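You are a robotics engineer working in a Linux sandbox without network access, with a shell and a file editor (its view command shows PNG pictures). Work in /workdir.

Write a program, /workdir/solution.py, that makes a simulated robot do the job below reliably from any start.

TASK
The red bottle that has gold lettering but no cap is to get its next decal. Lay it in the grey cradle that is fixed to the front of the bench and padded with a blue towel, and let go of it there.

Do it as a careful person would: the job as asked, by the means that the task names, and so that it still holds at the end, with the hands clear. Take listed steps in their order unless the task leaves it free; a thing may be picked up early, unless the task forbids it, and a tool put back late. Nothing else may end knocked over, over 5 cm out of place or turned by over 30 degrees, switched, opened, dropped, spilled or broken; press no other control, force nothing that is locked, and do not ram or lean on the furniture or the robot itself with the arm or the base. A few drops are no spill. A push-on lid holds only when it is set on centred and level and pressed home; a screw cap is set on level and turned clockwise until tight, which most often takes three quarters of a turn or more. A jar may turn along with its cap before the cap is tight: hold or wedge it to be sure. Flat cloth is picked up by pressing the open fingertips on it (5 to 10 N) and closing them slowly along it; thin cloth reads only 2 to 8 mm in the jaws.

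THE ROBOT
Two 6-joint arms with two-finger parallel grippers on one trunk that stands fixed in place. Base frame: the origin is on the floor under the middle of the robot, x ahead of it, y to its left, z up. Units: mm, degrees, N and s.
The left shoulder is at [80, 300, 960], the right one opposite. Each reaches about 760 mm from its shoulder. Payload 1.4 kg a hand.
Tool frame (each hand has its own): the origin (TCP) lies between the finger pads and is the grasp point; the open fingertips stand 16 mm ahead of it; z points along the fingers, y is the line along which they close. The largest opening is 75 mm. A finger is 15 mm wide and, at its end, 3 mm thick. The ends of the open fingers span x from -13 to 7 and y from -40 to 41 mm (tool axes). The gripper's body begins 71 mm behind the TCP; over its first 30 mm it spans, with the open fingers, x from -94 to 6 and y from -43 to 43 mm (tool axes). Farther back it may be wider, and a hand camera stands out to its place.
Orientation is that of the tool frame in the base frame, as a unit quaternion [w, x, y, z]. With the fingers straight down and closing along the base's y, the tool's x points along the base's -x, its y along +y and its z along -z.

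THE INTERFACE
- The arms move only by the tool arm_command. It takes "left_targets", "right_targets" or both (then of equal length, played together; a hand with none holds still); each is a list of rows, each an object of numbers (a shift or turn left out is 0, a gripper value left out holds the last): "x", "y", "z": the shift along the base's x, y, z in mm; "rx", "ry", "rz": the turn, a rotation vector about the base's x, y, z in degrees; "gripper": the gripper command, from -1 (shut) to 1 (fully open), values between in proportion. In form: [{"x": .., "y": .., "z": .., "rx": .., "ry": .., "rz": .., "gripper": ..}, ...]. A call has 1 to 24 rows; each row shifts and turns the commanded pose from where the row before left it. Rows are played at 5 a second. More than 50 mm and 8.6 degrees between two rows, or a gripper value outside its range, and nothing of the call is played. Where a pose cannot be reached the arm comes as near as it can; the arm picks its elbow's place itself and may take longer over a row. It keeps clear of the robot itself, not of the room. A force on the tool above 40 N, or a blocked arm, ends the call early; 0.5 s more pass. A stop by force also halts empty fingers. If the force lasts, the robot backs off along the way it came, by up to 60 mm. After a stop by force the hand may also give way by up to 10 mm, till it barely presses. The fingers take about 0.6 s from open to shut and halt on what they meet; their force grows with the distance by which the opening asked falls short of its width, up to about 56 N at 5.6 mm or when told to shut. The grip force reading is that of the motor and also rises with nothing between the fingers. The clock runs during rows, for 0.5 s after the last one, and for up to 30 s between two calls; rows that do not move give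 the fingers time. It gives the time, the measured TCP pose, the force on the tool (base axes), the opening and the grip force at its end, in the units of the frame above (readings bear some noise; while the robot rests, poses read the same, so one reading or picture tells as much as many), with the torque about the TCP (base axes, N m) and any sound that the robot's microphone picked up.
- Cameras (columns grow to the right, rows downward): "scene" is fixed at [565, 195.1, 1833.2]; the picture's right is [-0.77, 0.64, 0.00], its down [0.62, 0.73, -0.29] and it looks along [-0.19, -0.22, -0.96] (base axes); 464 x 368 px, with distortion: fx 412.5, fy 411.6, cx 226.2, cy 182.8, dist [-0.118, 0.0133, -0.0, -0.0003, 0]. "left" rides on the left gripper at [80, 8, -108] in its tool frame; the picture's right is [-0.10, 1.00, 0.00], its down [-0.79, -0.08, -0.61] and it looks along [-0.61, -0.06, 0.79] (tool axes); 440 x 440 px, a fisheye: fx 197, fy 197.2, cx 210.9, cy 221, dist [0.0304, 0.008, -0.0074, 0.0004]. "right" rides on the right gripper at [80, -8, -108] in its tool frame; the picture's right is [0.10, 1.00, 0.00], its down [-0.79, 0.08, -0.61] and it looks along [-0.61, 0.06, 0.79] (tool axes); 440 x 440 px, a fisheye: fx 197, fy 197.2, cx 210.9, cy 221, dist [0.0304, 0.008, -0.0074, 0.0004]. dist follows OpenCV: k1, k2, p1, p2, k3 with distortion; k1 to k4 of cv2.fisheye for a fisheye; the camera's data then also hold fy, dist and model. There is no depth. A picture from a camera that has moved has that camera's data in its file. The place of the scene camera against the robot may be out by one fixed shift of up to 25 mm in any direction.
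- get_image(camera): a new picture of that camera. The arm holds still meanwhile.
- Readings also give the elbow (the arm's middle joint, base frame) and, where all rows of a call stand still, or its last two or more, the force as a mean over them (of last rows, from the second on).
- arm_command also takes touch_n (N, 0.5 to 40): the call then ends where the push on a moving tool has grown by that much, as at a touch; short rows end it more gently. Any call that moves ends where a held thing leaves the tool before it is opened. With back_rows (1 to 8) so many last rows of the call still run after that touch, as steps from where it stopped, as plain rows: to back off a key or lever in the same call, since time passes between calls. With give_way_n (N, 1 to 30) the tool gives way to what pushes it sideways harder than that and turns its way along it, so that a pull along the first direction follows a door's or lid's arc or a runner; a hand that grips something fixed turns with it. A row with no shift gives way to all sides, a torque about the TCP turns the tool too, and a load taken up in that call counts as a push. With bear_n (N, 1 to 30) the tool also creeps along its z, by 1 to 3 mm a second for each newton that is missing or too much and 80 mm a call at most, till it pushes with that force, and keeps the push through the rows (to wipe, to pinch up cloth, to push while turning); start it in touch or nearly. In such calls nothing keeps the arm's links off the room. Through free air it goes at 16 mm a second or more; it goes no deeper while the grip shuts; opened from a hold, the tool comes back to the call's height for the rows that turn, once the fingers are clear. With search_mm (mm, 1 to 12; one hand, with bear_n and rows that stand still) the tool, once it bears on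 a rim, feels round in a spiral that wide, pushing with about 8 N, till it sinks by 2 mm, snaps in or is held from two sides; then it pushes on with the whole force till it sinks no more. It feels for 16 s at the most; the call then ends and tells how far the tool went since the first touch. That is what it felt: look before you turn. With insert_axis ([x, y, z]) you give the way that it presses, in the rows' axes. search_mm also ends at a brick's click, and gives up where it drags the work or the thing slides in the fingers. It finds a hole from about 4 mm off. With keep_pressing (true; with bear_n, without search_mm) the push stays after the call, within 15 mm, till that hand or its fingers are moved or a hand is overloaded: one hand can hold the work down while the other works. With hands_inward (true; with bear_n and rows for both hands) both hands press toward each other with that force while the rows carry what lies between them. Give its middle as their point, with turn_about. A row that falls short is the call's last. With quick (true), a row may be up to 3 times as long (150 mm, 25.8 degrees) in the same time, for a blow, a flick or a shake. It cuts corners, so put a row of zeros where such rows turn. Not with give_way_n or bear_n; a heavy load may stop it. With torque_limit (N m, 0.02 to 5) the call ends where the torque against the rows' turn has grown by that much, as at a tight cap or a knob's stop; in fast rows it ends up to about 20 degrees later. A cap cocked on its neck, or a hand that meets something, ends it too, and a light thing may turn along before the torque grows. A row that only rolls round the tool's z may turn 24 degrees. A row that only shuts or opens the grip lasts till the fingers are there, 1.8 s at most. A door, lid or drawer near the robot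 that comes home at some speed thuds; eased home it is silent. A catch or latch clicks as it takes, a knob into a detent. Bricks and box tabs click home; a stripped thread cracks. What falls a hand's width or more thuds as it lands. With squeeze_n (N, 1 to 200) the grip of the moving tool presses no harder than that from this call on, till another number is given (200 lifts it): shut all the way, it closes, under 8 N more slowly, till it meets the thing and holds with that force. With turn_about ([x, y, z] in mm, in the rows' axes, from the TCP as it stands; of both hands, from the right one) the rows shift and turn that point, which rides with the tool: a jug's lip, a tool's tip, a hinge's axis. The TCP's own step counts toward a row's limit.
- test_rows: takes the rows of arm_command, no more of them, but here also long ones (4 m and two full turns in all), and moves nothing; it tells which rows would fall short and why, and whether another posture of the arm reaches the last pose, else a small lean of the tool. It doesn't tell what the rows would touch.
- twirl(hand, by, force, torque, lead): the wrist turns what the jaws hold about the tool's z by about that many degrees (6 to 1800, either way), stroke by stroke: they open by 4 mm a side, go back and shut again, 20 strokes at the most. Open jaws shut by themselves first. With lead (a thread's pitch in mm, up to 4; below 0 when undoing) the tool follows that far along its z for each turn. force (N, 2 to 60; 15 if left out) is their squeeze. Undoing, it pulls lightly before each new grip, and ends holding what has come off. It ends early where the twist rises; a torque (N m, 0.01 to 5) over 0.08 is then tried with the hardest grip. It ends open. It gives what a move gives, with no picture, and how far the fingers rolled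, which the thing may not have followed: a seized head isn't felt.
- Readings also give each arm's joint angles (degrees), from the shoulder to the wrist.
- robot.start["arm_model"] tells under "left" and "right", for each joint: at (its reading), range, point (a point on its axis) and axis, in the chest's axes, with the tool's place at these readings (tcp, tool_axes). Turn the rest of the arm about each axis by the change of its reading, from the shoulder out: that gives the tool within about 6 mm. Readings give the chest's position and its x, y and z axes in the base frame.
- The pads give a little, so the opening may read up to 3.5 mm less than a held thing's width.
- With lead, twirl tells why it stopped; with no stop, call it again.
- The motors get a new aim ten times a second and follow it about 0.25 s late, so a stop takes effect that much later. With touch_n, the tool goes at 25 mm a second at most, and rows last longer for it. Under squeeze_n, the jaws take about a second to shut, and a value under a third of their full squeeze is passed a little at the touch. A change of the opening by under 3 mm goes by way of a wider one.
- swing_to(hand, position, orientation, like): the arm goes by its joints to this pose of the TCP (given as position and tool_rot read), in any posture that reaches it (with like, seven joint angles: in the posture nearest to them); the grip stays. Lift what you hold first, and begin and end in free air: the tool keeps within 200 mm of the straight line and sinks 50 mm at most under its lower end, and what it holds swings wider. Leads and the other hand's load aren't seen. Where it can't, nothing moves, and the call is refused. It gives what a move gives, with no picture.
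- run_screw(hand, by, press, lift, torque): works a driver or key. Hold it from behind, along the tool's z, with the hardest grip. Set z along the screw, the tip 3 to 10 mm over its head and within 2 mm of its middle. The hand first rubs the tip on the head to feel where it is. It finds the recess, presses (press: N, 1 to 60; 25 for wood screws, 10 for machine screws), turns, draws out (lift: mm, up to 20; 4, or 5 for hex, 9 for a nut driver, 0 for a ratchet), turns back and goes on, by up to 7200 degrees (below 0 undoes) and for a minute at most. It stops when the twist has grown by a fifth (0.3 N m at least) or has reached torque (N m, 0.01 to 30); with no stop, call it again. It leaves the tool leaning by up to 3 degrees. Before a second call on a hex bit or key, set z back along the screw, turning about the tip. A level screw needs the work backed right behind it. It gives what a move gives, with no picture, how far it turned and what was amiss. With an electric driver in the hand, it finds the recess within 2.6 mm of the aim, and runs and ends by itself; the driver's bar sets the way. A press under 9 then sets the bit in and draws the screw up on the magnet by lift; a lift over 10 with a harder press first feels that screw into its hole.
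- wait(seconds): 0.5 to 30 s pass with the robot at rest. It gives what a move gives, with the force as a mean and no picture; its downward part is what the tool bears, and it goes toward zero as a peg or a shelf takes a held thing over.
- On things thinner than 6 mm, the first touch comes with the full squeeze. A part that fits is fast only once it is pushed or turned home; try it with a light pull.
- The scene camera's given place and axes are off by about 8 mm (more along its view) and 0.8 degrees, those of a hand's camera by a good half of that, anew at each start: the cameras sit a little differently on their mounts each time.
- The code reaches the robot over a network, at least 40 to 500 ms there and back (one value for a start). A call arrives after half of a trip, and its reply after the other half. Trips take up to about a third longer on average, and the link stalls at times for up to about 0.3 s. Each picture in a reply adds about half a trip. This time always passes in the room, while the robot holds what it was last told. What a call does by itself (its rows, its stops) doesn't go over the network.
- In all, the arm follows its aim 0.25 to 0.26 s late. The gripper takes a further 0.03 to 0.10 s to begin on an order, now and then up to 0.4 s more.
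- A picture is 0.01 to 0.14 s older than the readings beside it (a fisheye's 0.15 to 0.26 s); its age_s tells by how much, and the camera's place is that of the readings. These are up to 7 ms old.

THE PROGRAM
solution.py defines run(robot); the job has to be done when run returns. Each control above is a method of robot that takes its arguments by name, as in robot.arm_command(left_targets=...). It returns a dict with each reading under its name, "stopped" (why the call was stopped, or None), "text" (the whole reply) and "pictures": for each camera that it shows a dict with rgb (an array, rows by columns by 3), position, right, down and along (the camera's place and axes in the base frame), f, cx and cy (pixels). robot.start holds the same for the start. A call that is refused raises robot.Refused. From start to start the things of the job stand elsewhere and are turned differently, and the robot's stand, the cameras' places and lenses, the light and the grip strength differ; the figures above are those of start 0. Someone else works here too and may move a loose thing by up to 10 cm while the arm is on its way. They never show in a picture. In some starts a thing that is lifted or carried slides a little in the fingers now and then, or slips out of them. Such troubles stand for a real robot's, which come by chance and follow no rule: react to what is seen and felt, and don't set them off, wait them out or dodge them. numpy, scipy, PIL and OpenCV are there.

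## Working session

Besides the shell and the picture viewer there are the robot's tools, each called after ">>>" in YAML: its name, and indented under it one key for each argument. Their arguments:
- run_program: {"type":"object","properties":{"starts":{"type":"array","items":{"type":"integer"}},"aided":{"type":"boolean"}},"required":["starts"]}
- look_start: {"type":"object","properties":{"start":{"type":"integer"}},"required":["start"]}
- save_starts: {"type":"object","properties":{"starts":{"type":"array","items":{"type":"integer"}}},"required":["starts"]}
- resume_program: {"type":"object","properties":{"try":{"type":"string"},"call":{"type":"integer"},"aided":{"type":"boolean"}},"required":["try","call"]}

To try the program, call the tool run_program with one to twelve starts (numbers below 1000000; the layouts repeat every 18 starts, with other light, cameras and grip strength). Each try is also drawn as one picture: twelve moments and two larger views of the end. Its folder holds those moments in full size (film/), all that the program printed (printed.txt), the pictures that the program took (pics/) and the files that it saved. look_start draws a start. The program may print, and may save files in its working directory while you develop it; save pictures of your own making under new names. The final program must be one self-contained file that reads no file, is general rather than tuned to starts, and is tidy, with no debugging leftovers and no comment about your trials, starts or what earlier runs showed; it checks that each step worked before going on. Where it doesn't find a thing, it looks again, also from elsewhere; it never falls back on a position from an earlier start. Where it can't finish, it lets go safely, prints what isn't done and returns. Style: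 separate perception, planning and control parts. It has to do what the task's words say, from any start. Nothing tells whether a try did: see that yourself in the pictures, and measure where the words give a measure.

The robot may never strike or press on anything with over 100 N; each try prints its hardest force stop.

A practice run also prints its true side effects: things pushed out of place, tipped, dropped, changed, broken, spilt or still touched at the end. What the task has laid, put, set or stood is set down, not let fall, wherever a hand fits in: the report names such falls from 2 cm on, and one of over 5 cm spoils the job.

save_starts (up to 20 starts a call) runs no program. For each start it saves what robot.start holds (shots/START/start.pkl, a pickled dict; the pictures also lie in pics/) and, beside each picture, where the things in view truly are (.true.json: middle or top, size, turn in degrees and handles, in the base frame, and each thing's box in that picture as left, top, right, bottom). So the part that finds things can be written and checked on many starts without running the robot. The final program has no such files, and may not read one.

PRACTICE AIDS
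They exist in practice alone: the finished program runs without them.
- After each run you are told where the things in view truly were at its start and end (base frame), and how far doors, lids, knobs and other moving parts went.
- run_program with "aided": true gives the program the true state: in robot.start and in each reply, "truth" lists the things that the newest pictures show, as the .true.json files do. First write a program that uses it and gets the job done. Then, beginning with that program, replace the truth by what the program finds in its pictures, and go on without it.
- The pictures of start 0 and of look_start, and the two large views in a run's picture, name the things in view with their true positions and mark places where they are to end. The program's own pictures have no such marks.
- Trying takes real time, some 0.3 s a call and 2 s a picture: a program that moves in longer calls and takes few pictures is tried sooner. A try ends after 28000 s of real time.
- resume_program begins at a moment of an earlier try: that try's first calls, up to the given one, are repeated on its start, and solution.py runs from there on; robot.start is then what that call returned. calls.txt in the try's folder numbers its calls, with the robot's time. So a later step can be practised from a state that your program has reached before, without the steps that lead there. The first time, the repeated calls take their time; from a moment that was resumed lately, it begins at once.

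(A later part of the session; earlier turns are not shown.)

```bash
cd /workdir && sed -n 1,560p solution.py
```

```text
"""Lay the lettered red bottle in the cradle: foot on the towel, neck in the notch.

Only the bottle's neck and foot fit between the jaws. The left hand lifts it by the neck and
offers the foot to the right hand, which lays it down while the left camera watches from the
side. The arms' readings are coarse, so each fine move rests on two things seen in one picture.
Units: mm, degrees, N.
"""
from dataclasses import dataclass
from functools import partial
from itertools import cycle, islice

import cv2
import numpy as np
from scipy.ndimage import gaussian_filter1d, map_coordinates
from scipy.spatial.transform import Rotation

# ------------------------------------------------------------------------------------------
# Geometry
# ------------------------------------------------------------------------------------------

AHEAD, LEFT, UP = np.eye(3)


def unit(v):
    return v / (np.linalg.norm(v, axis=-1, keepdims=True) + 1e-12)


def turn(vector):
    """The rotation matrix of a rotation vector."""
    return Rotation.from_rotvec(vector, degrees=True).as_matrix()


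def turn_vector(matrix):
    return Rotation.from_matrix(matrix).as_rotvec(degrees=True)


def angle_between(a, b):
    return np.degrees(np.arctan2(np.linalg.norm(np.cross(a, b)), a @ b))


def turn_onto(a, b):
    """The least rotation that takes direction a to direction b."""
    return turn(unit(np.cross(a, b)) * angle_between(a, b))


def heading(v):
    return np.degrees(np.arctan2(v[1], v[0]))


@dataclass
class Pose:
    """A frame: its origin, and its axes as the columns of a matrix."""
    origin: np.ndarray
    axes: np.ndarray

    @property
    def z(self):
        return self.axes[:, 2]

    def __matmul__(self, other):
        return Pose(self.point(other.origin), self.axes @ other.axes)

    def point(self, local):
        return np.asarray(local, float) @ self.axes.T + self.origin

    def local(self, point):
        return (point - self.origin) @ self.axes

    def inverse(self):
        return Pose(-self.origin @ self.axes, self.axes.T)

    def shifted(self, shift):
        return Pose(self.origin + shift, self.axes)

    def turned(self, rotation, about):
        return Pose(about + rotation @ (self.origin - about), rotation @ self.axes)

    def plus(self, step):
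        """The pose after a step: a shift and a rotation vector, both in base axes."""
        return Pose(self.origin + step[:3], turn(step[3:]) @ self.axes)

    def step_to(self, other):
        return np.r_[other.origin - self.origin, turn_vector(other.axes @ self.axes.T)]


# ------------------------------------------------------------------------------------------
# Perception: cameras, and the fitting of known shapes to edges
# ------------------------------------------------------------------------------------------

class View:
    """One picture with its camera model."""

    FISHEYE_RIM = 1.08  # usable radius of a fisheye picture, in focal lengths

    def __init__(self, picture):
        self.rgb = np.asarray(picture["rgb"], np.float32)
        axes = np.array([picture["right"], picture["down"], picture["along"]], float).T
        self.pose = Pose(np.array(picture["position"], float), turn(turn_vector(axes)))
        self.focal = np.array([picture["f"], picture.get("fy", picture["f"])])
        self.centre = np.array([picture["cx"], picture["cy"]])
        self.fisheye = picture.get("model") == "fisheye"
        k = picture.get("dist", np.zeros(5))
        if self.fisheye:
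            self.angles = t = np.linspace(0, 1.6, 800)
            self.radii = t * (1 + k[0] * t**2 + k[1] * t**4 + k[2] * t**6 + k[3] * t**8)
        else:
            self.angles = np.linspace(0, 0.85, 800)
            t = np.tan(self.angles)
            self.radii = t * (1 + k[0] * t**2 + k[1] * t**4 + k[4] * t**6)

    def project(self, points):
        local = self.pose.local(points)
        angle = np.arctan2(np.linalg.norm(local[..., :2], axis=-1), local[..., 2])
        radius = np.interp(angle, self.angles, self.radii)
        return self.centre + self.focal * unit(local[..., :2]) * radius[..., None]

    def ray(self, pixel):
        flat = (np.asarray(pixel) - self.centre) / self.focal
        angle = np.interp(np.linalg.norm(flat), self.radii, self.angles)
        return self.pose.axes @ np.r_[unit(flat) * np.sin(angle), np.cos(angle)]

    def at_height(self, pixel, height):
        """Where the pixel's ray comes down to this height; far off if it does not."""
        ray = self.ray(pixel)
        return self.pose.origin + ray * (height - self.pose.origin[2]) / min(ray[2], -0.02)

    def shows(self, pixels):
        size = np.array(self.rgb.shape[1::-1])
        inside = np.all((pixels > 2) & (pixels < size - 3), axis=-1)
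        if self.fisheye:
            inside &= np.linalg.norm((pixels - self.centre) / self.focal, axis=-1) < self.FISHEYE_RIM
        return inside


def sample(image, pixels):
    return map_coordinates(image.astype(np.float32, copy=False), [pixels[..., 1], pixels[..., 0]],
                           order=1, mode="nearest")


def redness(view):
    """Saturates early, so that shade and gloss on a red thing make no edges."""
    red, green, blue = np.moveaxis(view.rgb, 2, 0)
    return np.tanh(np.maximum(red - (green + blue) / 2, 0) / 40) / 2


def yellowness(view):
    red, green, blue = np.moveaxis(view.rgb, 2, 0)
    return (green - blue) / (red + 60)


def darkness(view):
    return -np.sqrt(view.rgb.mean(axis=2)) / 5


def red_mask(view):
    red, green, blue = np.moveaxis(view.rgb, 2, 0)
    return (red > 1.9 * green + 12) & (red > 1.5 * blue + 8)


def blue_mask(view):
    red, green, blue = np.moveaxis(view.rgb, 2, 0)
    return (blue > 2.2 * red + 8) & (blue > 1.5 * green + 4)


class Polylines:
    """A dark thing's edges. Seen from the camera, the thing lies to the left of each line."""

    shade = staticmethod(darkness)

    def __init__(self, lines, spacing):
        points, tangents = [], []
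        for line in map(np.array, lines):
            for start, end in zip(line, line[1:]):
                count = max(1, round(np.linalg.norm(end - start) / spacing))
                points += [start + (end - start) * (i + 0.5) / count for i in range(count)]
                tangents += [end - start] * count
        self.points, self.tangents = np.array(points), np.array(tangents)
        self.middle = self.points.mean(axis=0)

    def outline(self, eye):
        """Edge points and their outward normals, all in the shape's own frame."""
        return self.points, unit(np.cross(self.points - eye, self.tangents))


class RedSolid:
    """A red solid of revolution about z, given by rows of height and radius."""

    shade = staticmethod(redness)

    def __init__(self, profile, spacing):
        self.profile = np.array(profile, float)
        self.middle = UP * self.profile[-1, 0] / 2
        pieces = np.diff(self.profile, axis=0)
        self.slopes = np.r_[-np.pi / 2, np.arctan2(-pieces[:, 1], pieces[:, 0])]
        flank = []
        for start, piece, slope in zip(self.profile, pieces, self.slopes[1:]):
            count = max(1, round(np.linalg.norm(piece) / spacing))
            flank += [np.r_[start + piece * (i + 0.5) / count, slope] for i in range(count)]
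        self.flank = np.array(flank)

    def outline(self, eye):
        """Silhouette points and their outward normals, all in the shape's own frame."""
        distance = np.hypot(eye[0], eye[1]) + 1e-6
        height, radius, slope = self.flank.T
        cosine = (radius + np.tan(slope) * (height - eye[2])) / distance
        rows = [np.c_[self.flank, np.arccos(np.clip(cosine, -1, 1))][np.abs(cosine) < 1]]
        around = np.radians(np.arange(4, 180, 8))
        for (height, radius), below, above in zip(self.profile, self.slopes, self.slopes[1:]):
            slope = np.arctan((distance * np.cos(around) - radius) / (height - eye[2] + 1e-6))
            rim = np.c_[np.tile([height, radius], (len(around), 1)), slope, around]
            rows.append(rim[(slope > below) & (slope < above)])
        rows = np.vstack(rows)
        height, radius, slope, around = np.vstack([rows, rows * [1, 1, 1, -1]]).T[..., None]
        around = around + np.arctan2(eye[1], eye[0])
        outward = np.cos(around) * AHEAD + np.sin(around) * LEFT
        return height * UP + radius * outward, np.cos(slope) * outward + np.sin(slope) * UP


@dataclass
class Fit:
    pose: Pose
    support: float  # the share of the outline in view that lies on edges of the picture

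    def pose_if(self, least_support):
        return self.pose if self.support >= least_support else None


def best_fit(fits):
    return max(fits, key=lambda fit: fit.support)


class ShapeFinder:
    """Fits one shape to one picture. A spread is a guess's uncertainty: (mm, degrees)."""

    LEAST_EDGE = 0.03

    def __init__(self, view, shape, hidden=None):
        self.view, self.shape, self.hidden = view, shape, hidden
        self.image = shape.shade(view)
        self.evidence = []  # of an edge at each pixel, for each of 16 outward directions
        down, right = np.gradient(cv2.GaussianBlur(self.image, (0, 0), 1.2))
        for angle in np.arange(16) * np.pi / 8:
            drop = -right * np.cos(angle) - down * np.sin(angle)
            across = right * np.sin(angle) - down * np.cos(angle)
            edge = np.maximum(drop - np.abs(across), 0)
            self.evidence.append(edge / (edge + 2 * self.LEAST_EDGE))

    def outline(self, pose):
        """The outline in view: points, their pixels and their outward normals in the picture."""
        points, normals = self.shape.outline(pose.local(self.view.pose.origin))
        pixels = self.view.project(pose.point(points))
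        outward = unit(self.view.project(pose.point(points + 0.2 * normals)) - pixels)
        seen = self.view.shows(pixels)
        if self.hidden is not None:
            seen &= sample(self.hidden, pixels) < 0.5
        return pose.point(points)[seen], pixels[seen], outward[seen]

    def edges(self, pixels, outward, reach):
        """How far along each normal the strongest edge lies, and whether there is one."""
        along = np.arange(-reach - 2, reach + 2.1, 0.5)
        values = sample(self.image, pixels[:, None] + along[:, None] * outward[:, None])
        drop = -2 * gaussian_filter1d(values, 1.5, axis=1, order=1)
        rows, best = np.arange(len(drop)), np.argmax(drop[:, 3:-3], axis=1) + 3
        before, peak, after = (drop[rows, best + i] for i in (-1, 0, 1))
        fine = np.clip(0.25 * (before - after) / (before - 2 * peak + after - 1e-9), -0.5, 0.5)
        return along[best] + fine, peak > self.LEAST_EDGE

    def refine(self, pose, guess, spread):
        """Robust least squares on the distances to the edges, with the guess as a prior."""
        prior = np.repeat(spread, 3) ** -2.0
        for reach in (5, 4, 3, 2, 2):
            points, pixels, outward = self.outline(pose)
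            if len(points) < 20:
                return Fit(pose, 0.0)
            miss, found = self.edges(pixels, outward, reach)
            middle = pose.point(self.shape.middle)
            motions = [*np.eye(3), *(np.cross(np.radians(axis), points - middle) for axis in np.eye(3))]
            slopes = np.column_stack([
                10 * np.sum((self.view.project(points + 0.1 * motion) - pixels) * outward, axis=1)
                for motion in motions])
            to_guess = np.r_[guess.point(self.shape.middle) - middle, pose.step_to(guess)[3:]]
            step = np.zeros(6)
            for scale in reach * np.array([1, 0.6, 0.4, 0.3, 0.2, 0.2]):
                weights = found / (1 + ((slopes @ step - miss) / scale) ** 2) ** 2 / (reach / 2) ** 2
                step = np.linalg.solve(slopes.T * weights @ slopes + np.diag(prior),
                                       slopes.T @ (weights * miss) + prior * to_guess)
            pose = pose.turned(turn(step[3:]), middle).shifted(step[:3])
        return Fit(pose, float(np.mean(found & (np.abs(slopes @ step - miss) < 0.8))))

    def search(self, guess, spread, window):
        """The best fit round one guess."""
        middle = guess.point(self.shape.middle)
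        steps = np.random.default_rng(0).normal(size=(120, 6)) * np.repeat(spread, 3)
        poses = [guess] + [guess.turned(turn(step[3:]), middle).shifted(step[:3]) for step in steps]
        return best_fit(self.refine(pose, guess, spread) for pose in self._likeliest(poses, window))

    def choose(self, guesses, spread, window):
        """The best fit among rival guesses."""
        return best_fit(self.refine(pose, pose, spread) for pose in self._likeliest(guesses, window))

    def _likeliest(self, poses, window):
        """The poses whose outlines match best when slid over the picture by up to window pixels."""
        evidence = [np.pad(layer, window) for layer in self.evidence]
        fits = sorted((self._slide(pose, evidence, window) for pose in poses), key=lambda fit: -fit.support)
        return [fit.pose for fit in fits[:10]]

    def _slide(self, pose, evidence, window):
        _, pixels, outward = self.outline(pose)
        if len(pixels) < 20:
            return Fit(pose, 0.0)
        size = 2 * window + 1
        score = np.zeros((size, size), np.float32)
        sectors = np.rint(np.arctan2(outward[:, 1], outward[:, 0]) * 8 / np.pi).astype(int)
        for (column, row), sector in zip(np.rint(pixels).astype(int), sectors):
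            score += evidence[sector][row:row + size, column:column + size]
        shift = np.array(cv2.minMaxLoc(score)[3]) - window
        middle = pixels.mean(axis=0)
        swing = turn_onto(self.view.ray(middle), self.view.ray(middle + shift))
        return Fit(pose.turned(swing, self.view.pose.origin), score.max() / len(pixels))


# ------------------------------------------------------------------------------------------
# Perception: the things of the job
# ------------------------------------------------------------------------------------------

BENCH_HEIGHT = 880.0

# The bottle's frame: origin in the middle of its foot, z toward its mouth. The red coat ends
# at 186 mm; the clear mouth goes on to 204 mm.
BOTTLE = RedSolid([(0, 29.1), (4, 31.9), (25, 33.9), (50, 36.2), (75, 37.9), (100, 39.3),
                   (125, 40.6), (152.4, 41), (162.2, 39.3), (169.6, 34.5), (180, 13.3),
                   (186, 13.3)], spacing=4)
SHOULDER = 152.0 * UP
LYING_TILT = 86.5     # of its axis when it lies on the bench
LYING_HEIGHT = 38.0   # of its middle then

# The cradle's frame: origin on the bench under its middle, x from the towel to the notched
# plate, z up. The lines are the edges of base plate and notched plate, as seen from the left.
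NOTCH_X = 87.5
CRADLE = Polylines([
    [(100, 26, 2.4), (100, 34.4, 1)],
    [(100, 34.4, 0), (-12, 34.4, 0)],
    [(-5, -34.4, 2.4), (84, -34.4, 2.4)],
    [(NOTCH_X, y, z) for y, z in [(-29.6, 4), (-39.2, 108.9), (-34.9, 116.5), (-27.5, 118.1),
                                  (0, 99.8), (27.5, 118.1), (34.9, 116.5)]],
    [(97.8, 34.9, 116.5), (97.8, 39.2, 108.9), (97.8, 29.6, 4)]], spacing=4)
TOWEL_MIDDLE = np.array([-70.0, 9.0, 40.0])
TOWEL_AREA = 100.0 * 135.0
BENCH_FRONT_X = -120.0

# The outlines of the open fingers in the tool frame, as the hand's camera sees them.
FINGER = np.array([(-35, 37.9, -19.5), (-6.1, 37, 14.9), (5.8, 37.5, 15.4), (5.4, 39.5, 14.3),
                   (5.3, 44, -11.3), (6.2, 59.2, -50.2), (14.1, 55.1, -65.6)])
FINGERS = Polylines([FINGER[::-1], FINGER * [1, -1, 1]], spacing=3)
PALM_EDGE = np.array([(14.0, -55.0, -66.0), (14.0, 55.0, -66.0)])


def patches(mask, least_area=100):
    """The outlines of the mask's connected patches."""
    mask = cv2.morphologyEx(mask.astype(np.uint8), cv2.MORPH_CLOSE, np.ones((3, 3)))
    contours, _ = cv2.findContours(mask, cv2.RETR_EXTERNAL, cv2.CHAIN_APPROX_SIMPLE)
    return [contour[:, 0] for contour in contours if cv2.contourArea(contour) >= least_area]


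def area_and_centre(polygon):
    moments = cv2.moments(np.float32(polygon))
    return moments["m00"], np.array([moments["m10"], moments["m01"]]) / (moments["m00"] + 1e-9)


def spot_cradle(view):
    """The cradle's rough pose, from the towel on it; it points away from the bench's front."""
    height, towels = BENCH_HEIGHT + TOWEL_MIDDLE[2], []
    for patch in patches(blue_mask(view)):
        area, centre = area_and_centre([view.at_height(pixel, height)[:2] for pixel in patch])
        if 0.6 < area / TOWEL_AREA < 2:
            towels.append((abs(area - TOWEL_AREA), Pose(np.r_[centre, height] - TOWEL_MIDDLE, np.eye(3))))
    return min(towels, key=lambda towel: towel[0])[1] if towels else None


def stands(bottle):
    return angle_between(bottle.z, UP) < 40


def standing_under(point):
    return Pose(np.r_[point[:2], BENCH_HEIGHT], np.eye(3))


def lying_at(middle, yaw):
    axes = turn(yaw * UP) @ turn(LYING_TILT * LEFT)
    return Pose(middle - axes @ BOTTLE.middle, axes)


def spot_bottles(view, cradle):
    """Rough poses of the red bottles that stand or lie on the bench."""
    finder, bottles = ShapeFinder(view, BOTTLE), []
    spread, scales = ((25, 5), (0.8, 0.9, 1, 1.1)) if view.fisheye else ((10, 4), (1,))
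    for patch in patches(red_mask(view), least_area=400):
        pixel = area_and_centre(patch)[1]
        middle = view.at_height(pixel, BENCH_HEIGHT + LYING_HEIGHT)
        if cradle.local(middle)[0] < BENCH_FRONT_X:
            continue
        guesses = [standing_under(view.at_height(pixel, BENCH_HEIGHT + BOTTLE.middle[2]))]
        guesses += [lying_at(middle, yaw) for yaw in range(0, 360, 10)]
        guesses = [guess.shifted((scale - 1) * (guess.point(BOTTLE.middle) - view.pose.origin))
                   for guess in guesses for scale in scales]
        bottle = finder.choose(guesses, spread, window=25).pose_if(0.55)
        if bottle is not None:
            bottles.append(standing_under(bottle.point(SHOULDER)) if stands(bottle) else bottle)
    return bottles


def palm_mask(view, tool):
    """The part of a hand's picture that the gripper's body covers."""
    edge = view.project(tool.point(PALM_EDGE))
    corners = np.vstack([edge, edge[::-1] + [0, len(view.rgb)]])
    return cv2.fillConvexPoly(np.zeros(view.rgb.shape[:2], np.uint8), corners.astype(np.int32), 1)


def measure_camera_mount(view, tool):
    """The camera's true pose in the tool frame, from where it sees the open fingers."""
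    fit = ShapeFinder(view, FINGERS).search(tool, (3, 0.3), window=12)
    return Fit(fit.pose.inverse() @ view.pose, fit.support)


def measure_cradle(view, guess):
    behind_bottle = cv2.dilate(red_mask(view).astype(np.uint8), np.ones((5, 5)))
    return ShapeFinder(view, CRADLE, behind_bottle).search(guess, (22, 4), window=55)


def measure_bottle(view, tool, guess, spread):
    return ShapeFinder(view, BOTTLE, palm_mask(view, tool)).search(guess, spread, window=8 + int(2.5 * spread[0]))


def measure_held(view, tool, held):
    """The held bottle, which may have swivelled about the line between the jaws."""
    guesses = [(tool @ held).turned(turn(angle * tool.axes[:, 1]), tool.origin) for angle in range(-90, 91, 5)]
    return ShapeFinder(view, BOTTLE, palm_mask(view, tool)).choose(guesses, (5, 3), window=20)


def facing_side(view, bottle, heights):
    """Pixels on the side of the bottle that faces the camera, at these heights."""
    around = np.radians(heading(bottle.local(view.pose.origin)) + np.arange(-60, 61, 4))
    outward = np.outer(np.cos(around), AHEAD) + np.outer(np.sin(around), LEFT)
    points = [height * UP + np.interp(height, *BOTTLE.profile.T) * outward for height in heights]
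    pixels = view.project(bottle.point(np.vstack(points)))
    return pixels[view.shows(pixels)]


def gold_share(view, bottle):
    """How much of the bottle's body, as far as it shows, is yellower than its crimson coat."""
    tints = sample(yellowness(view), facing_side(view, bottle, range(10, 150, 2)))
    return np.mean(tints > np.median(tints) + 0.08) if len(tints) else 0.0


def cap_share(view, bottle):
    """How much of the bottle's mouth shows the colour of a cap instead of grey glass."""
    coloured = np.ptp(view.rgb, axis=2) > 0.4 * view.rgb.max(axis=2) + 10
    pixels = facing_side(view, bottle, range(192, 203, 2))
    return sample(coloured, pixels).sum() / max(len(pixels), 1)


def is_wanted(view, bottle):
    """Lettered and without a cap; a lying bottle may hide its mouth until it is stood up."""
    return gold_share(view, bottle) > 0.025 and not (stands(bottle) and cap_share(view, bottle) > 0.6)


def shows_red_at(view, point):
    pixels = view.project(point + np.mgrid[-30:31:10, -30:31:10, :1].reshape(3, -1).T)
    return sample(red_mask(view), pixels).mean() > 0.25


# ------------------------------------------------------------------------------------------
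# Planning
# ------------------------------------------------------------------------------------------

CLEAR_HEIGHT = 290.0       # over the bench; a hand up there passes a standing bottle
NECK_GRIP_HEIGHT = 193.0   # of the TCP over the bottle's foot
NECK_GRIP_ANGLE = 107.0    # between the fingers and the bottle's axis
FOOT_GRIP_HEIGHT = 35.0
FOOT_GRIP_ANGLE = 76.0
OFFER_HEIGHT = 168.0       # of the foot over the bench
OFFER_TILT = 13.0
OFFER_ANGLE = 78.0         # between the hands while both hold the bottle
# Level jaws would let the lying bottle swivel neck down, so the hand is rolled round it.
CARRYING_ROLL = 78.0
LAYING_ROLL = 55.0
# Where the bottle's axis runs when it rests in the cradle, in the cradle's frame.
SEAT_NECK = np.array([NOTCH_X, 0.0, 116.0])
SEAT_NECK_HEIGHT = 184.0   # the point of the axis that lies there
SEAT_SLOPE = 17.5
SEAT_PLAY = np.array([(22.0, 20.0, 15.0), (22.0, 15.0, 14.0)])   # of foot and neck
# Corners of the half-open hand in the tool frame, on one side: fingers, body and camera.
HAND_CORNERS = np.array([(-13, 29, 16), (7, 29, 16), (7, 48, -50), (-94, 43, -71), (-94, 50, -180),
                         (100, 30, -95), (100, 30, -130)], float)


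class Chain:
    """An arm's kinematics."""

    def __init__(self, start, side):
        model = start["arm_model"][side]
        chest = Pose(np.array(start["chest position"]), np.array(start["chest axes"]).T)
        self.moving = [low < high for low, high in model["range"]]
        self.home, self.limits, points, axes = (
            np.array(model[key])[self.moving] for key in ("at", "range", "point", "axis"))
        self.points, self.axes = chest.point(points), unit(axes @ chest.axes.T)
        self.tool = chest @ Pose(np.array(model["tcp"]), turn(turn_vector(np.array(model["tool_axes"]).T)))

    def forward(self, angles):
        """The tool's pose, and its shift (mm) and turn per radian of each joint as columns."""
        frame, points, axes = Pose(np.zeros(3), np.eye(3)), [], []
        for point, axis, change in zip(self.points, self.axes, angles - self.home):
            points.append(frame.point(point))
            axes.append(frame.axes @ axis)
            frame = frame.turned(turn(axes[-1] * change), points[-1])
        tool = frame @ self.tool
        return tool, np.hstack([np.cross(axes, tool.origin - np.array(points)), axes]).T

    def inverse(self, pose, angles=None):
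        """Joint angles for a tool pose, or None where it is out of reach."""
        angles = self.home if angles is None else angles
        weights = np.repeat([1, 200], 3)
        for _ in range(60):
            tool, slopes = self.forward(angles)
            step = tool.step_to(pose)
            miss, slopes = weights * np.r_[step[:3], np.radians(step[3:])], weights[:, None] * slopes
            if np.linalg.norm(miss) < 0.05:
                return angles
            change = np.degrees(np.linalg.solve(slopes.T @ slopes + 25 * np.eye(6), slopes.T @ miss))
            angles = np.clip(angles + change / max(1, np.abs(change).max() / 15), *self.limits.T)
        return None

    def reaches(self, pose, elbow_bend=28):
        """Whether the pose leaves each joint room for corrections, the elbow most of all."""
        angles, room = self.inverse(pose), np.array([5, 5, elbow_bend, 6, 6, 6])
        return angles is not None and bool(np.all((angles > self.limits[:, 0] + room)
                                                  & (angles < self.limits[:, 1] - 5)))

    def heading_to(self, point):
        return heading(point - self.points[0])

    def pose_before_shoulder(self, yaw, distance, height, pitch):
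        place = self.points[0] * [1, 1, 0] + turn(yaw * UP) @ [distance, 0, BENCH_HEIGHT + height]
        return Pose(place, hand_axes(yaw, pitch))


def hand_axes(yaw, pitch):
    """Jaws level, camera below, fingers pitched down by so many degrees."""
    return turn(yaw * UP) @ turn((pitch + 90) * LEFT)


def ready_pose(chain, yaw=0):
    return chain.pose_before_shoulder(yaw, 250, CLEAR_HEIGHT, 30)


def lifted_clear(chain, tool):
    yaw, distance = chain.heading_to(tool.origin), np.linalg.norm((tool.origin - chain.points[0])[:2])
    height = max(tool.origin[2] - BENCH_HEIGHT, CLEAR_HEIGHT)
    poses = (chain.pose_before_shoulder(yaw, distance - nearer, height, 30) for nearer in range(0, 200, 20))
    return next(filter(partial(chain.reaches, elbow_bend=45), poses), tool)
```

```bash
cd /workdir && sed -n 561,860p solution.py
```

```text
def bench_lookouts(chain):
    return [chain.pose_before_shoulder(yaw, 300, CLEAR_HEIGHT, 50) for yaw in (0, -35, 25)]


def bottle_lookouts(chain, bottle):
    """Poses from which the hand sees all of a bottle on the bench, the fingers above it."""
    place = standing_under(bottle.point(BOTTLE.middle))
    distance, pitch = (100, 30) if stands(bottle) else (150, 38)
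    poses = [Pose(place.point(turn(yaw * UP) @ [-distance, 0, 265]), hand_axes(yaw, pitch))
             for yaw in chain.heading_to(place.origin) + np.array([0, 25, -25])]
    return list(filter(chain.reaches, poses))


def cradle_lookouts(chain, cradle):
    """Poses from which the left camera sees cradle and bottle from the side, the best first."""
    places = [((-15, 120, 205), -62, 35), ((-45, 125, 195), -52, 31), ((-10, 150, 195), -70, 30),
              ((-70, 120, 185), -42, 27)]
    poses = [cradle @ Pose(np.array(place, float), hand_axes(yaw, pitch)) for place, yaw, pitch in places]
    return list(filter(chain.reaches, poses))


def grip_pose(bottle, height, angle, side):
    """The tool on the bottle's axis, its fingers turned off that axis by the angle toward side."""
    closing = unit(np.cross(bottle.z, side))
    fingers = turn(closing * angle) @ bottle.z
    return Pose(bottle.point(height * UP), np.column_stack([np.cross(closing, fingers), closing, fingers]))


def backed(tool, distance):
    return tool.shifted(-distance * tool.z)


def drawn_back(chain, tool):
    """The open hand backed off the bottle, as far as the arm reaches."""
    poses = (backed(tool, distance) for distance in (90, 70, 50, 30))
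    return next((pose for pose in poses if chain.inverse(pose) is not None), tool)


def before_grip(tool):
    return backed(tool, 40).shifted(20 * UP)


def neck_grip(bottle, yaw):
    return grip_pose(bottle, NECK_GRIP_HEIGHT, NECK_GRIP_ANGLE, turn(yaw * UP) @ AHEAD)


def foot_grip(bottle, yaw, height=FOOT_GRIP_HEIGHT, distance=0):
    return backed(grip_pose(bottle, height, FOOT_GRIP_ANGLE, turn(yaw * UP) @ AHEAD), distance)


def raising_grip(bottle, yaw, angle, share=0.0):
    """The tool on a lying bottle's neck, after this share of the way to upright over its middle."""
    tipping = turn_vector(turn_onto(bottle.z, UP))
    raised = bottle.turned(turn(share * tipping), bottle.origin).shifted(share * bottle.axes @ BOTTLE.middle)
    side = turn((share - 1) * tipping) @ turn(yaw * UP) @ AHEAD
    tool = grip_pose(raised, NECK_GRIP_HEIGHT + 3, angle + share * (NECK_GRIP_ANGLE - angle), side)
    return backed(tool, -5)   # a swivelling neck creeps toward the fingertips


def hanging_from(tool):
    """The pose, in the tool frame, of a bottle that hangs freely by its neck."""
    return tool.inverse() @ Pose(tool.origin - NECK_GRIP_HEIGHT * UP, np.eye(3))


def plan_raising(chain, bottle):
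    """The raising grip within reach that keeps the hand farthest from the bench."""
    def clearance(grip):
        corners = grip(bottle).point(np.vstack([HAND_CORNERS, HAND_CORNERS * [1, -1, 1]]))
        return corners[:, 2].min() - bottle.point(SHOULDER)[2] + BOTTLE.profile[:, 1].max()

    grips = [partial(raising_grip, yaw=chain.heading_to(bottle.origin) + yaw, angle=angle)
             for yaw in range(-60, 61, 10) for angle in range(66, 240, 10)]
    for grip in sorted(grips, key=clearance, reverse=True):
        way = [before_grip(grip(bottle))] + [grip(bottle, share=share) for share in (0, 0.5, 1)]
        if clearance(grip) > 8 and all(map(chain.reaches, way)):
            return grip
    return None


def plan_offer(cradle, giver, taker, droop):
    """The bottle's pose for the hand-over, above the bench beside the cradle, and the taker's yaw."""
    for ahead in range(30, -120, -10):
        foot = cradle.point([ahead, 215, OFFER_HEIGHT + droop])
        yaw = taker.heading_to(foot) + 8
        bottle = Pose(foot, turn(yaw * UP) @ turn(OFFER_TILT * LEFT))
        if (giver.reaches(neck_grip(bottle, yaw - OFFER_ANGLE), elbow_bend=45)
                and taker.reaches(foot_grip(bottle, yaw), elbow_bend=62)):
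            return bottle, yaw
    return None


def aligned(tool, held, goal):
    """The tool's pose, changed least so that the held bottle takes the goal's place."""
    tool = tool.turned(turn_onto((tool @ held).z, goal.z), tool.origin)
    return tool.shifted(goal.origin - (tool @ held).origin)


def carrying_grip(bottle):
    side = turn(CARRYING_ROLL * bottle.z) @ -UP
    return grip_pose(bottle, FOOT_GRIP_HEIGHT, FOOT_GRIP_ANGLE, side)


def seat(cradle, foot_lift=0.0, neck_lift=0.0):
    """The bottle's pose in the cradle, or so far above it."""
    slope = SEAT_SLOPE + np.degrees((neck_lift - foot_lift) / SEAT_NECK_HEIGHT)
    axes = turn((90 - slope) * LEFT)
    return cradle @ Pose(SEAT_NECK + neck_lift * UP - SEAT_NECK_HEIGHT * axes[:, 2], axes)


def misses(cradle, bottle, goal):
    """How far the bottle's foot and neck are from the goal's, along the cradle's axes."""
    ends = [0 * UP, SEAT_NECK_HEIGHT * UP]
    return np.abs((bottle.point(ends) - goal.point(ends)) @ cradle.axes)


def is_seated(cradle, bottle):
    return bool(np.all(misses(cradle, bottle, seat(cradle)) < SEAT_PLAY))


def corrected_tool(tool, cradle, bottle, goal):
    """The holding tool's pose that takes the bottle to the goal; the camera's tilt drops out."""
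    level = turn_onto(cradle.z, UP)
    shift = level @ (goal.point(FOOT_GRIP_HEIGHT * UP) - bottle.point(FOOT_GRIP_HEIGHT * UP))
    return tool.turned(turn_onto(level @ bottle.z, level @ goal.z), tool.origin).shifted(shift)


# ------------------------------------------------------------------------------------------
# Control: the arms
# ------------------------------------------------------------------------------------------

BOTTLE_WEIGHT = 4.7
BOTTLE_CENTRE_OF_MASS = 90.0 * UP
JOINT_STIFFNESS = np.array([80.0, 80.0, 80.0, 12.0, 9.0, 9.0])   # N m per radian
JOINT_LAG = np.array([0.25, 0.6, 0.7, 0.4, 0.35, 0.3])           # degrees that friction costs
MOST_TRIM = 5.0                                                  # degrees
# Paces: the most mm and degrees in one row.
BRISK, STEADY, GENTLE, CREEPING = (42.0, 7.5), (26.0, 5.0), (10.0, 2.5), (4.0, 1.0)
MOST_ROWS = 24
OPEN, HALF_OPEN, SHUT = 1.0, 0.35, -1.0
FULL_SQUEEZE = 200
LOOSE_SQUEEZE = 12             # holds the neck, but lets the bottle swing down by its weight
NECK_OPENINGS = (21.0, 33.0)   # what jaws read that hold the bottle there
FOOT_OPENINGS = (62.0, 74.3)


class Trouble(Exception):
    """A step did not work."""


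def require(found, complaint):
    if not found:
        raise Trouble(complaint)
    return found


def step_size(step):
    """In mm, with a degree counted as two."""
    return np.linalg.norm(step * np.repeat([1, 2], 3))


class Machine:
    """The calls to the robot, its latest readings and its two arms."""

    def __init__(self, robot):
        self.robot, self.readings = robot, dict(robot.start)
        self.arms = Arm(self, "left", NECK_OPENINGS), Arm(self, "right", FOOT_OPENINGS)

    def look(self, camera):
        return View(self.robot.get_image(camera=camera)["pictures"][camera])

    def play(self, side, rows, **options):
        """Gives whether all rows were within reach."""
        try:
            reply = self.robot.arm_command(**{side + "_targets": rows}, **options)
        except self.robot.Refused as refusal:
            raise Trouble(f"the {side} arm refused a move: {refusal}") from refusal
        self.readings.update(reply)
        if reply["stopped"]:
            for arm in self.arms:
                arm.reckon_anew()
            raise Trouble(reply["stopped"])
        return "out of reach" not in reply["text"]


class Arm:
    """Moves one soft arm, aiming beyond the goal by what load and friction will take away."""

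    def __init__(self, machine, side, openings):
        self.machine, self.side, self.openings = machine, side, openings
        self.chain = Chain(machine.readings, side)
        self.command = self.pose
        self.trim = np.zeros(6)   # joint offsets learnt while settling
        self.held = None          # the bottle's pose in the tool frame
        self.load = 0.0           # the share of its weight that this arm bears
        self.mount = None         # the camera's measured pose in the tool frame

    @property
    def pose(self):
        w, x, y, z = self._reading("tool_rot")
        return Pose(self._reading("position"), Rotation.from_quat([x, y, z, w]).as_matrix())

    @property
    def holds(self):
        return self.held is not None and self.openings[0] < self._reading("gripper_width") < self.openings[1]

    @property
    def retired(self):
        return np.linalg.norm(ready_pose(self.chain).origin - self.pose.origin) < 30 and self.held is None

    def check_hold(self):
        require(self.holds, f"the {self.side} hand does not hold the bottle")

    def look(self):
        view = self.machine.look(self.side)
        if self.mount is not None:
            view.pose = self.pose @ self.mount
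        return view

    def calibrate_camera(self):
        """Sight the open fingers, against another background if they do not show well."""
        fits = []
        for yaw in (0, -20, 20):
            self.move(ready_pose(self.chain, yaw))
            fits.append(measure_camera_mount(self.look(), self.pose))
            if fits[-1].support > 0.83:
                break
        self.mount = best_fit(fits).pose_if(0.6)

    def set_jaws(self, value, squeeze=FULL_SQUEEZE):
        self.machine.play(self.side, [{"gripper": value}] * 3, squeeze_n=squeeze)

    def grasp(self, bottle):
        self.set_jaws(SHUT)
        self.held, self.trim = self.pose.inverse() @ bottle, np.zeros(6)
        self.check_hold()

    def set_down(self, goal):
        """Stop bearing the bottle and go lower until it rests: the hand then no longer sags."""
        self.load, self.trim = 0.0, np.zeros(6)
        for depth in (0, 15, 30, 45):
            lowered = goal.shifted(-depth * UP)
            self.move(lowered, CREEPING)
            if self.pose.origin[2] > lowered.origin[2] - 9:
                return
        raise Trouble("the bottle finds nothing to rest on")

    def release(self):
        """Take the strain out of the arm, open the jaws and draw them back."""
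        self.held, self.load, self.trim = None, 0.0, np.zeros(6)
        self.move(self.pose, GENTLE)
        self.set_jaws(OPEN)
        require(self._reading("gripper_width") > 73, f"the {self.side} hand does not open")
        self.move(drawn_back(self.chain, self.pose), GENTLE)

    def retire(self):
        """Go up and back to the ready pose. In free air, a miss there is an error of reckoning."""
        self.move(lifted_clear(self.chain, self.pose), STEADY)
        self.move(ready_pose(self.chain))
        self.command = self.command.plus(ready_pose(self.chain).step_to(self.pose))

    def move(self, goal, pace=BRISK):
        """A straight move that eases in and out."""
        step = self.command.step_to(self._aim(goal))
        size = max(np.linalg.norm(step[:3]) / pace[0], np.linalg.norm(step[3:]) / pace[1])
        calls = int(size // (MOST_ROWS - 4)) + 1
        count = int(np.ceil(size / calls)) + 3
        shares = np.minimum(np.minimum(np.arange(count), np.arange(count)[::-1]) + 1, 4.0)
        rows = [dict(zip(("x", "y", "z", "rx", "ry", "rz"), map(float, step * share / calls)))
                for share in shares / shares.sum()]
        for _ in range(calls):
            if not self.machine.play(self.side, rows):
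                self.reckon_anew()
                require(step_size(self.pose.step_to(goal)) < 30, f"the {self.side} arm does not reach far enough")
                return
            self.command = self.command.plus(step / calls)

    def settle(self, goal):
        """Move gently, then correct by the readings."""
        self.move(goal, GENTLE)
        for _ in range(4):
            step = self.pose.step_to(goal)
            wanted, reached = self._angles(goal), self._angles(self.pose)
            if wanted is None or reached is None or step_size(step) < 2:
                return
            self.trim += 0.6 * (wanted - reached)
            self.trim /= max(1, np.abs(self.trim).max() / MOST_TRIM)
            self.move(goal, GENTLE)

    def reckon_anew(self):
        """A stop or a row out of reach resets the commanded pose to where the hand has got."""
        self.load, self.trim = self.load * self.holds, np.zeros(6)
        self.command = self._aim(self.pose)

    def _reading(self, name):
        return np.array(self.machine.readings[f"{self.side}_{name}"], float)

    def _angles(self, pose):
        return self.chain.inverse(pose, self._reading("joint angles")[self.chain.moving])
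```

```bash
cd /workdir && sed -n 861,1140p solution.py
```

```text
    def _aim(self, goal):
        back = goal.step_to(self.pose)
        last_stretch = back / max(1, step_size(back) / 18)
        angles, before = self._angles(goal), self._angles(goal.plus(last_stretch))
        if angles is None or before is None:
            return goal
        offset = self.trim + JOINT_LAG * np.tanh((angles - before) / 0.2)
        if self.load:
            slopes = self.chain.forward(angles)[1]
            force = self.load * BOTTLE_WEIGHT * UP
            lever = goal.axes @ self.held.point(BOTTLE_CENTRE_OF_MASS)
            torques = np.r_[force, np.cross(lever, force)] @ slopes / 1000
            offset = offset + np.degrees(torques / JOINT_STIFFNESS)
        return self.chain.forward(angles + offset)[0]


# ------------------------------------------------------------------------------------------
# Control: the job
# ------------------------------------------------------------------------------------------

ATTEMPTS = 8
# The least support of a fit: for a thing in plain view, for the bottle seen end-on between the
# jaws, and for the bottle half hidden behind the watching hand's fingers.
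PLAIN_VIEW, CLOSE_VIEW, POOR_VIEW = 0.6, 0.3, 0.38


def see_bottle(arm, guess, spread, least_support):
    """The bottle by this hand's camera; a second look searches more widely and more strictly."""
    for widening, strictness in ((1, 0.0), (2, 0.06)):
        fit = measure_bottle(arm.look(), arm.pose, guess, widening * np.array(spread))
        if fit.support >= least_support + strictness:
            return fit.pose
    raise Trouble(f"the {arm.side} camera does not show the bottle where it was expected")


def approach(arm, bottle, grip, within, least_support):
    """Steer the hand to grip(bottle) by its own camera; gives the bottle as last seen."""
    for patience in (1, 1, 1.5, 2):
        arm.settle(grip(bottle))
        bottle = see_bottle(arm, bottle, (5, 1.5), least_support)
        miss = np.linalg.norm(grip(bottle).origin - arm.pose.origin)
        require(miss < 22, "the bottle is no longer in line with the jaws")
        if miss < within * patience:
            return bottle
    raise Trouble(f"the {arm.side} hand does not get to the bottle")


def take_neck(arm, bottle, grip):
    least_support = PLAIN_VIEW if stands(bottle) else CLOSE_VIEW
    for _ in range(3):
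        arm.move(before_grip(grip(bottle)), STEADY)
        expected, bottle = bottle, see_bottle(arm, bottle, (8, 2), PLAIN_VIEW)
        if np.linalg.norm(grip(bottle).origin - grip(expected).origin) < 12:
            break
    arm.grasp(approach(arm, bottle, grip, 2.5, least_support))


def pass_on(giver, taker):
    """With both hands shut on the bottle, shift its weight to the taker and free the giver."""
    taken, given = taker.pose, giver.pose
    taker.load, giver.load = 0.5, 0.0
    taker.move(taken, GENTLE)
    giver.move(given.shifted(-12 * UP), GENTLE)
    taker.check_hold()
    taker.load = 1.0
    giver.release()
    taker.check_hold()


class Job:
    def __init__(self, robot):
        self.machine = Machine(robot)
        self.left, self.right = self.machine.arms
        self.cradle = None   # its rough pose
        self.place = None    # where the left hand can stand the bottle down
        self.offer = None    # the plan of the hand-over

    def do(self):
        for arm in self.machine.arms:
            arm.move(arm.chain.pose_before_shoulder(arm.chain.heading_to(arm.pose.origin), 235, 170, 72))
            arm.calibrate_camera()
        self.cradle = require(next(filter(None, map(spot_cradle, self.bench_views())), None),
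                              "no camera shows the cradle")
        for _ in range(ATTEMPTS):
            try:
                self.let_go()
                self.attempt()
                return
            except Trouble as trouble:
                print(f"Setback: {trouble}.")
        self.let_go()
        raise Trouble(f"none of {ATTEMPTS} attempts worked")

    def attempt(self):
        if not shows_red_at(self.machine.look("scene"), seat(self.cradle).point(BOTTLE.middle)):
            bottle = self.find_bottle()
            if not stands(bottle):
                self.stand_up(bottle)
                bottle = self.find_bottle()
            self.pick_up(bottle)
            self.hand_over()
            self.with_lookouts(self.lay_down)
            self.right.release()
        self.with_lookouts(self.check_seat)
        self.right.retire()
        self.left.retire()

    def bench_views(self):
        """Pictures of the bench: from above first, then from the left hand in several places."""
        yield self.machine.look("scene")
        for lookout in bench_lookouts(self.left.chain):
            self.left.move(lookout)
            yield self.left.look()

    def find_bottle(self):
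        guesses = (guess for view in self.bench_views() for guess in spot_bottles(view, self.cradle))
        return require(next(filter(None, map(self.inspect, guesses)), None),
                       "no lettered red bottle without a cap is within reach")

    def inspect(self, guess):
        """The bottle's pose from close by, if it is still there and is the wanted one."""
        for lookout in bottle_lookouts(self.left.chain, guess):
            self.left.move(lookout)
            view = self.left.look()
            bottle = measure_bottle(view, self.left.pose, guess, (25, 3)).pose_if(PLAIN_VIEW)
            if bottle is None or is_wanted(view, bottle):
                return bottle
        return None

    def stand_up(self, bottle):
        arm = self.left
        arm.set_jaws(HALF_OPEN)
        for _ in range(2):
            grip = require(plan_raising(arm.chain, bottle), "the bottle lies with its neck out of reach")
            arm.move(arm.pose.plus(0.5 * arm.pose.step_to(before_grip(grip(bottle)))))
            bottle = see_bottle(arm, bottle, (15, 3), PLAIN_VIEW)
        take_neck(arm, bottle, grip)
        bottle = arm.pose @ arm.held
        self.place = Pose(bottle.point(BOTTLE.middle) - LYING_HEIGHT * UP, np.eye(3))
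        arm.set_jaws(SHUT, LOOSE_SQUEEZE)
        for share in (0.25, 0.5, 0.75, 1.0):
            tool = grip(bottle, share=share)
            arm.held, arm.load = hanging_from(tool), max(0.5, share)
            arm.move(tool, GENTLE)
            arm.check_hold()
        arm.set_jaws(SHUT)
        self.put_back()

    def pick_up(self, bottle):
        arm = self.left
        require(stands(bottle), "the bottle does not stand")
        take_neck(arm, bottle, partial(neck_grip, yaw=arm.chain.heading_to(bottle.origin)))
        self.place, arm.load = arm.pose @ arm.held, 1.0
        arm.move(arm.pose.shifted(70 * UP), GENTLE)
        arm.check_hold()

    def hand_over(self):
        """The open jaws are barely wider than the foot, so they slide onto it from below."""
        giver, taker = self.left, self.right
        droop = np.clip(self.place.origin[2] - BENCH_HEIGHT, 0, 35)
        self.offer = bottle, yaw = require(plan_offer(self.cradle, giver.chain, taker.chain, droop),
                                           "the hands cannot meet")
        giver.move(neck_grip(bottle, yaw - OFFER_ANGLE), STEADY)
        giver.check_hold()
        bottle = see_bottle(giver, giver.pose @ giver.held, (4, 2), PLAIN_VIEW)
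        require(bottle.local(giver.pose.origin)[2] < NECK_GRIP_HEIGHT + 10, "the bottle has slid in the left hand")
        taker.move(foot_grip(bottle, yaw, height=25, distance=95))
        bottle = see_bottle(taker, bottle, (20, 4), PLAIN_VIEW)
        for height, distance in ((5, 42), (2, 0), (FOOT_GRIP_HEIGHT, 0)):
            giver.check_hold()
            grip = partial(foot_grip, yaw=yaw, height=height, distance=distance)
            bottle = approach(taker, bottle, grip, 3.5, CLOSE_VIEW)
        taker.grasp(bottle)
        pass_on(giver, taker)

    def with_lookouts(self, step):
        """Do a step that the left camera watches; if it fails, again from another lookout."""
        failure = Trouble("the left hand cannot look at the cradle")
        for lookout in islice(cycle(cradle_lookouts(self.left.chain, self.cradle)), 4):
            try:
                step(lookout)
                return
            except Trouble as trouble:
                failure = trouble
        raise failure

    def see_cradle(self, lookout):
        self.left.move(lookout)
        return require(measure_cradle(self.left.look(), self.cradle).pose_if(PLAIN_VIEW),
                       "the left camera does not show the cradle")

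    def lay_down(self, lookout):
        """The neck goes into the notch first; only then the hand rolls its lower finger clear."""
        arm = self.right
        arm.check_hold()
        arm.load = 1.0
        arm.move(carrying_grip(seat(self.cradle, 75, 72)), STEADY)
        arm.check_hold()
        cradle = self.see_cradle(lookout)
        bottle = see_bottle(self.left, seat(cradle, 65, 60), (22, 7), POOR_VIEW)
        bottle = self.steer(cradle, bottle, seat(cradle, 48, 30), within=10)
        bottle = self.steer(cradle, bottle, seat(cradle, 35, 8), within=5)
        bottle = self.steer(cradle, bottle, seat(cradle, 14, 4), within=6, roll=LAYING_ROLL - CARRYING_ROLL)
        arm.set_down(corrected_tool(arm.pose, cradle, bottle, seat(cradle)))
        require(is_seated(cradle, see_bottle(self.left, seat(cradle), (8, 4), POOR_VIEW)),
                "the bottle does not sink into the cradle")

    def steer(self, cradle, bottle, goal, within, roll=0.0):
        """Take the bottle in the right hand to the goal, by the left camera."""
        arm = self.right
        for patience in (1, 1, 1.5, 2.5):
            tool = corrected_tool(arm.pose, cradle, bottle, goal)
            arm.settle(tool.turned(turn(roll * (tool @ arm.held).z), tool.origin))
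            arm.check_hold()
            bottle, roll = see_bottle(self.left, goal, (8, 4), POOR_VIEW), 0.0
            if misses(cradle, bottle, goal).max() < within * patience:
                return bottle
        raise Trouble("the bottle does not come into line with the cradle")

    def check_seat(self, lookout):
        cradle = self.see_cradle(lookout)
        require(is_seated(cradle, see_bottle(self.left, seat(cradle), (8, 4), POOR_VIEW)),
                "the bottle does not lie straight in the cradle")

    def let_go(self):
        """Empty both hands and lift them clear; a bottle still held is stood on the bench."""
        for arm in (self.right, self.left):
            if not arm.holds and not arm.retired:
                arm.release()
                arm.retire()
        if self.right.holds:
            self.hand_back()
        if self.left.holds:
            self.put_back()

    def hand_back(self):
        giver, taker = self.right, self.left
        if not taker.holds:
            bottle, yaw = self.offer
            grip = partial(neck_grip, yaw=yaw - OFFER_ANGLE)
            giver.load = 1.0
            giver.move(giver.pose.shifted(70 * UP), GENTLE)
            giver.move(foot_grip(bottle, yaw), STEADY)
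            giver.check_hold()
            taker.move(backed(grip(bottle), 100))
            take_neck(taker, see_bottle(taker, giver.pose @ giver.held, (20, 4), PLAIN_VIEW), grip)
        pass_on(giver, taker)
        giver.retire()

    def put_back(self):
        arm = self.left
        tool = neck_grip(self.place, arm.chain.heading_to(self.place.origin))
        for lift, pace in ((50, STEADY), (15, GENTLE)):
            arm.check_hold()
            bottle = measure_held(arm.look(), arm.pose, arm.held).pose_if(PLAIN_VIEW)
            if bottle is not None:
                arm.held = arm.pose.inverse() @ bottle
            tool = aligned(tool, arm.held, self.place)
            arm.move(tool.shifted(lift * UP), pace)
        arm.set_down(tool)
        arm.release()
        arm.retire()


def run(robot):
    job = Job(robot)
    try:
        job.do()
        print("Done: the bottle lies in the cradle and the hands are clear.")
    except Trouble as trouble:
        print(f"Not done: the bottle is not known to lie in the cradle, since {trouble}.")
```

```bash
cd /workdir; cmp solution.py runs/027_start402/solution.py && cmp solution.py runs/028_start419/solution.py && echo same; python3 - <<'E'
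import glob
from PIL import Image, ImageDraw
ds=sorted(glob.glob('runs/027_*')+glob.glob('runs/028_*'))
W,H=300,210
M=Image.new('RGB',(W*5,H*4))
for i,d in enumerate(ds):
    f=sorted(glob.glob(d+'/pics/*left.png'))[-1]
    im=Image.open(f).convert('RGB').rotate(180).crop((40,170,400,422)).resize((W,H))
    ImageDraw.Draw(im).text((3,3),d[-3:],fill=(255,255,0))
    M.paste(im,((i%5)*W,(i//5)*H))
M.save('dev/final_sides.png')
E
```

```text
same
```

View /workdir/dev/final_sides.png

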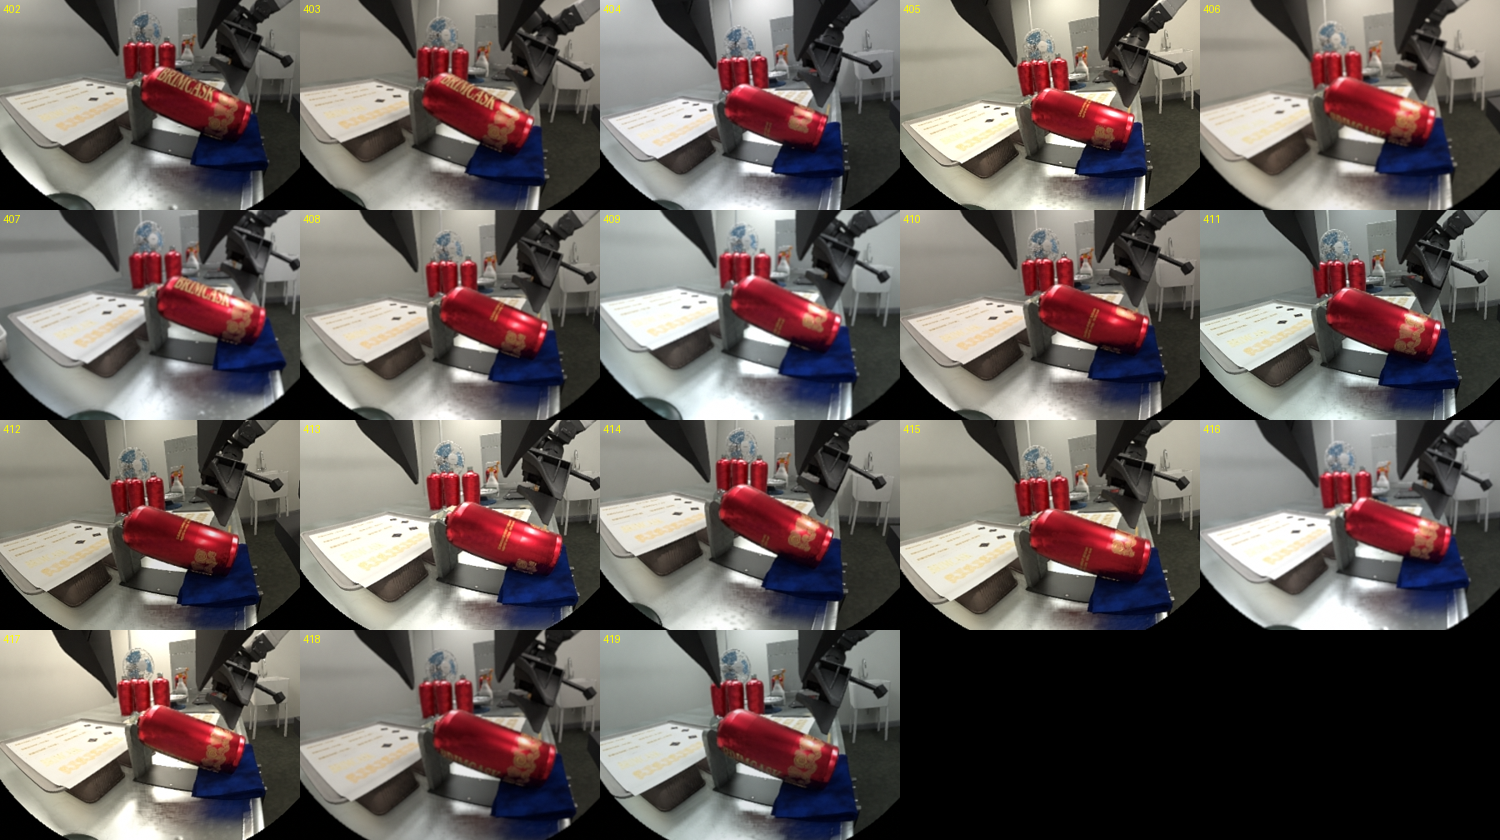

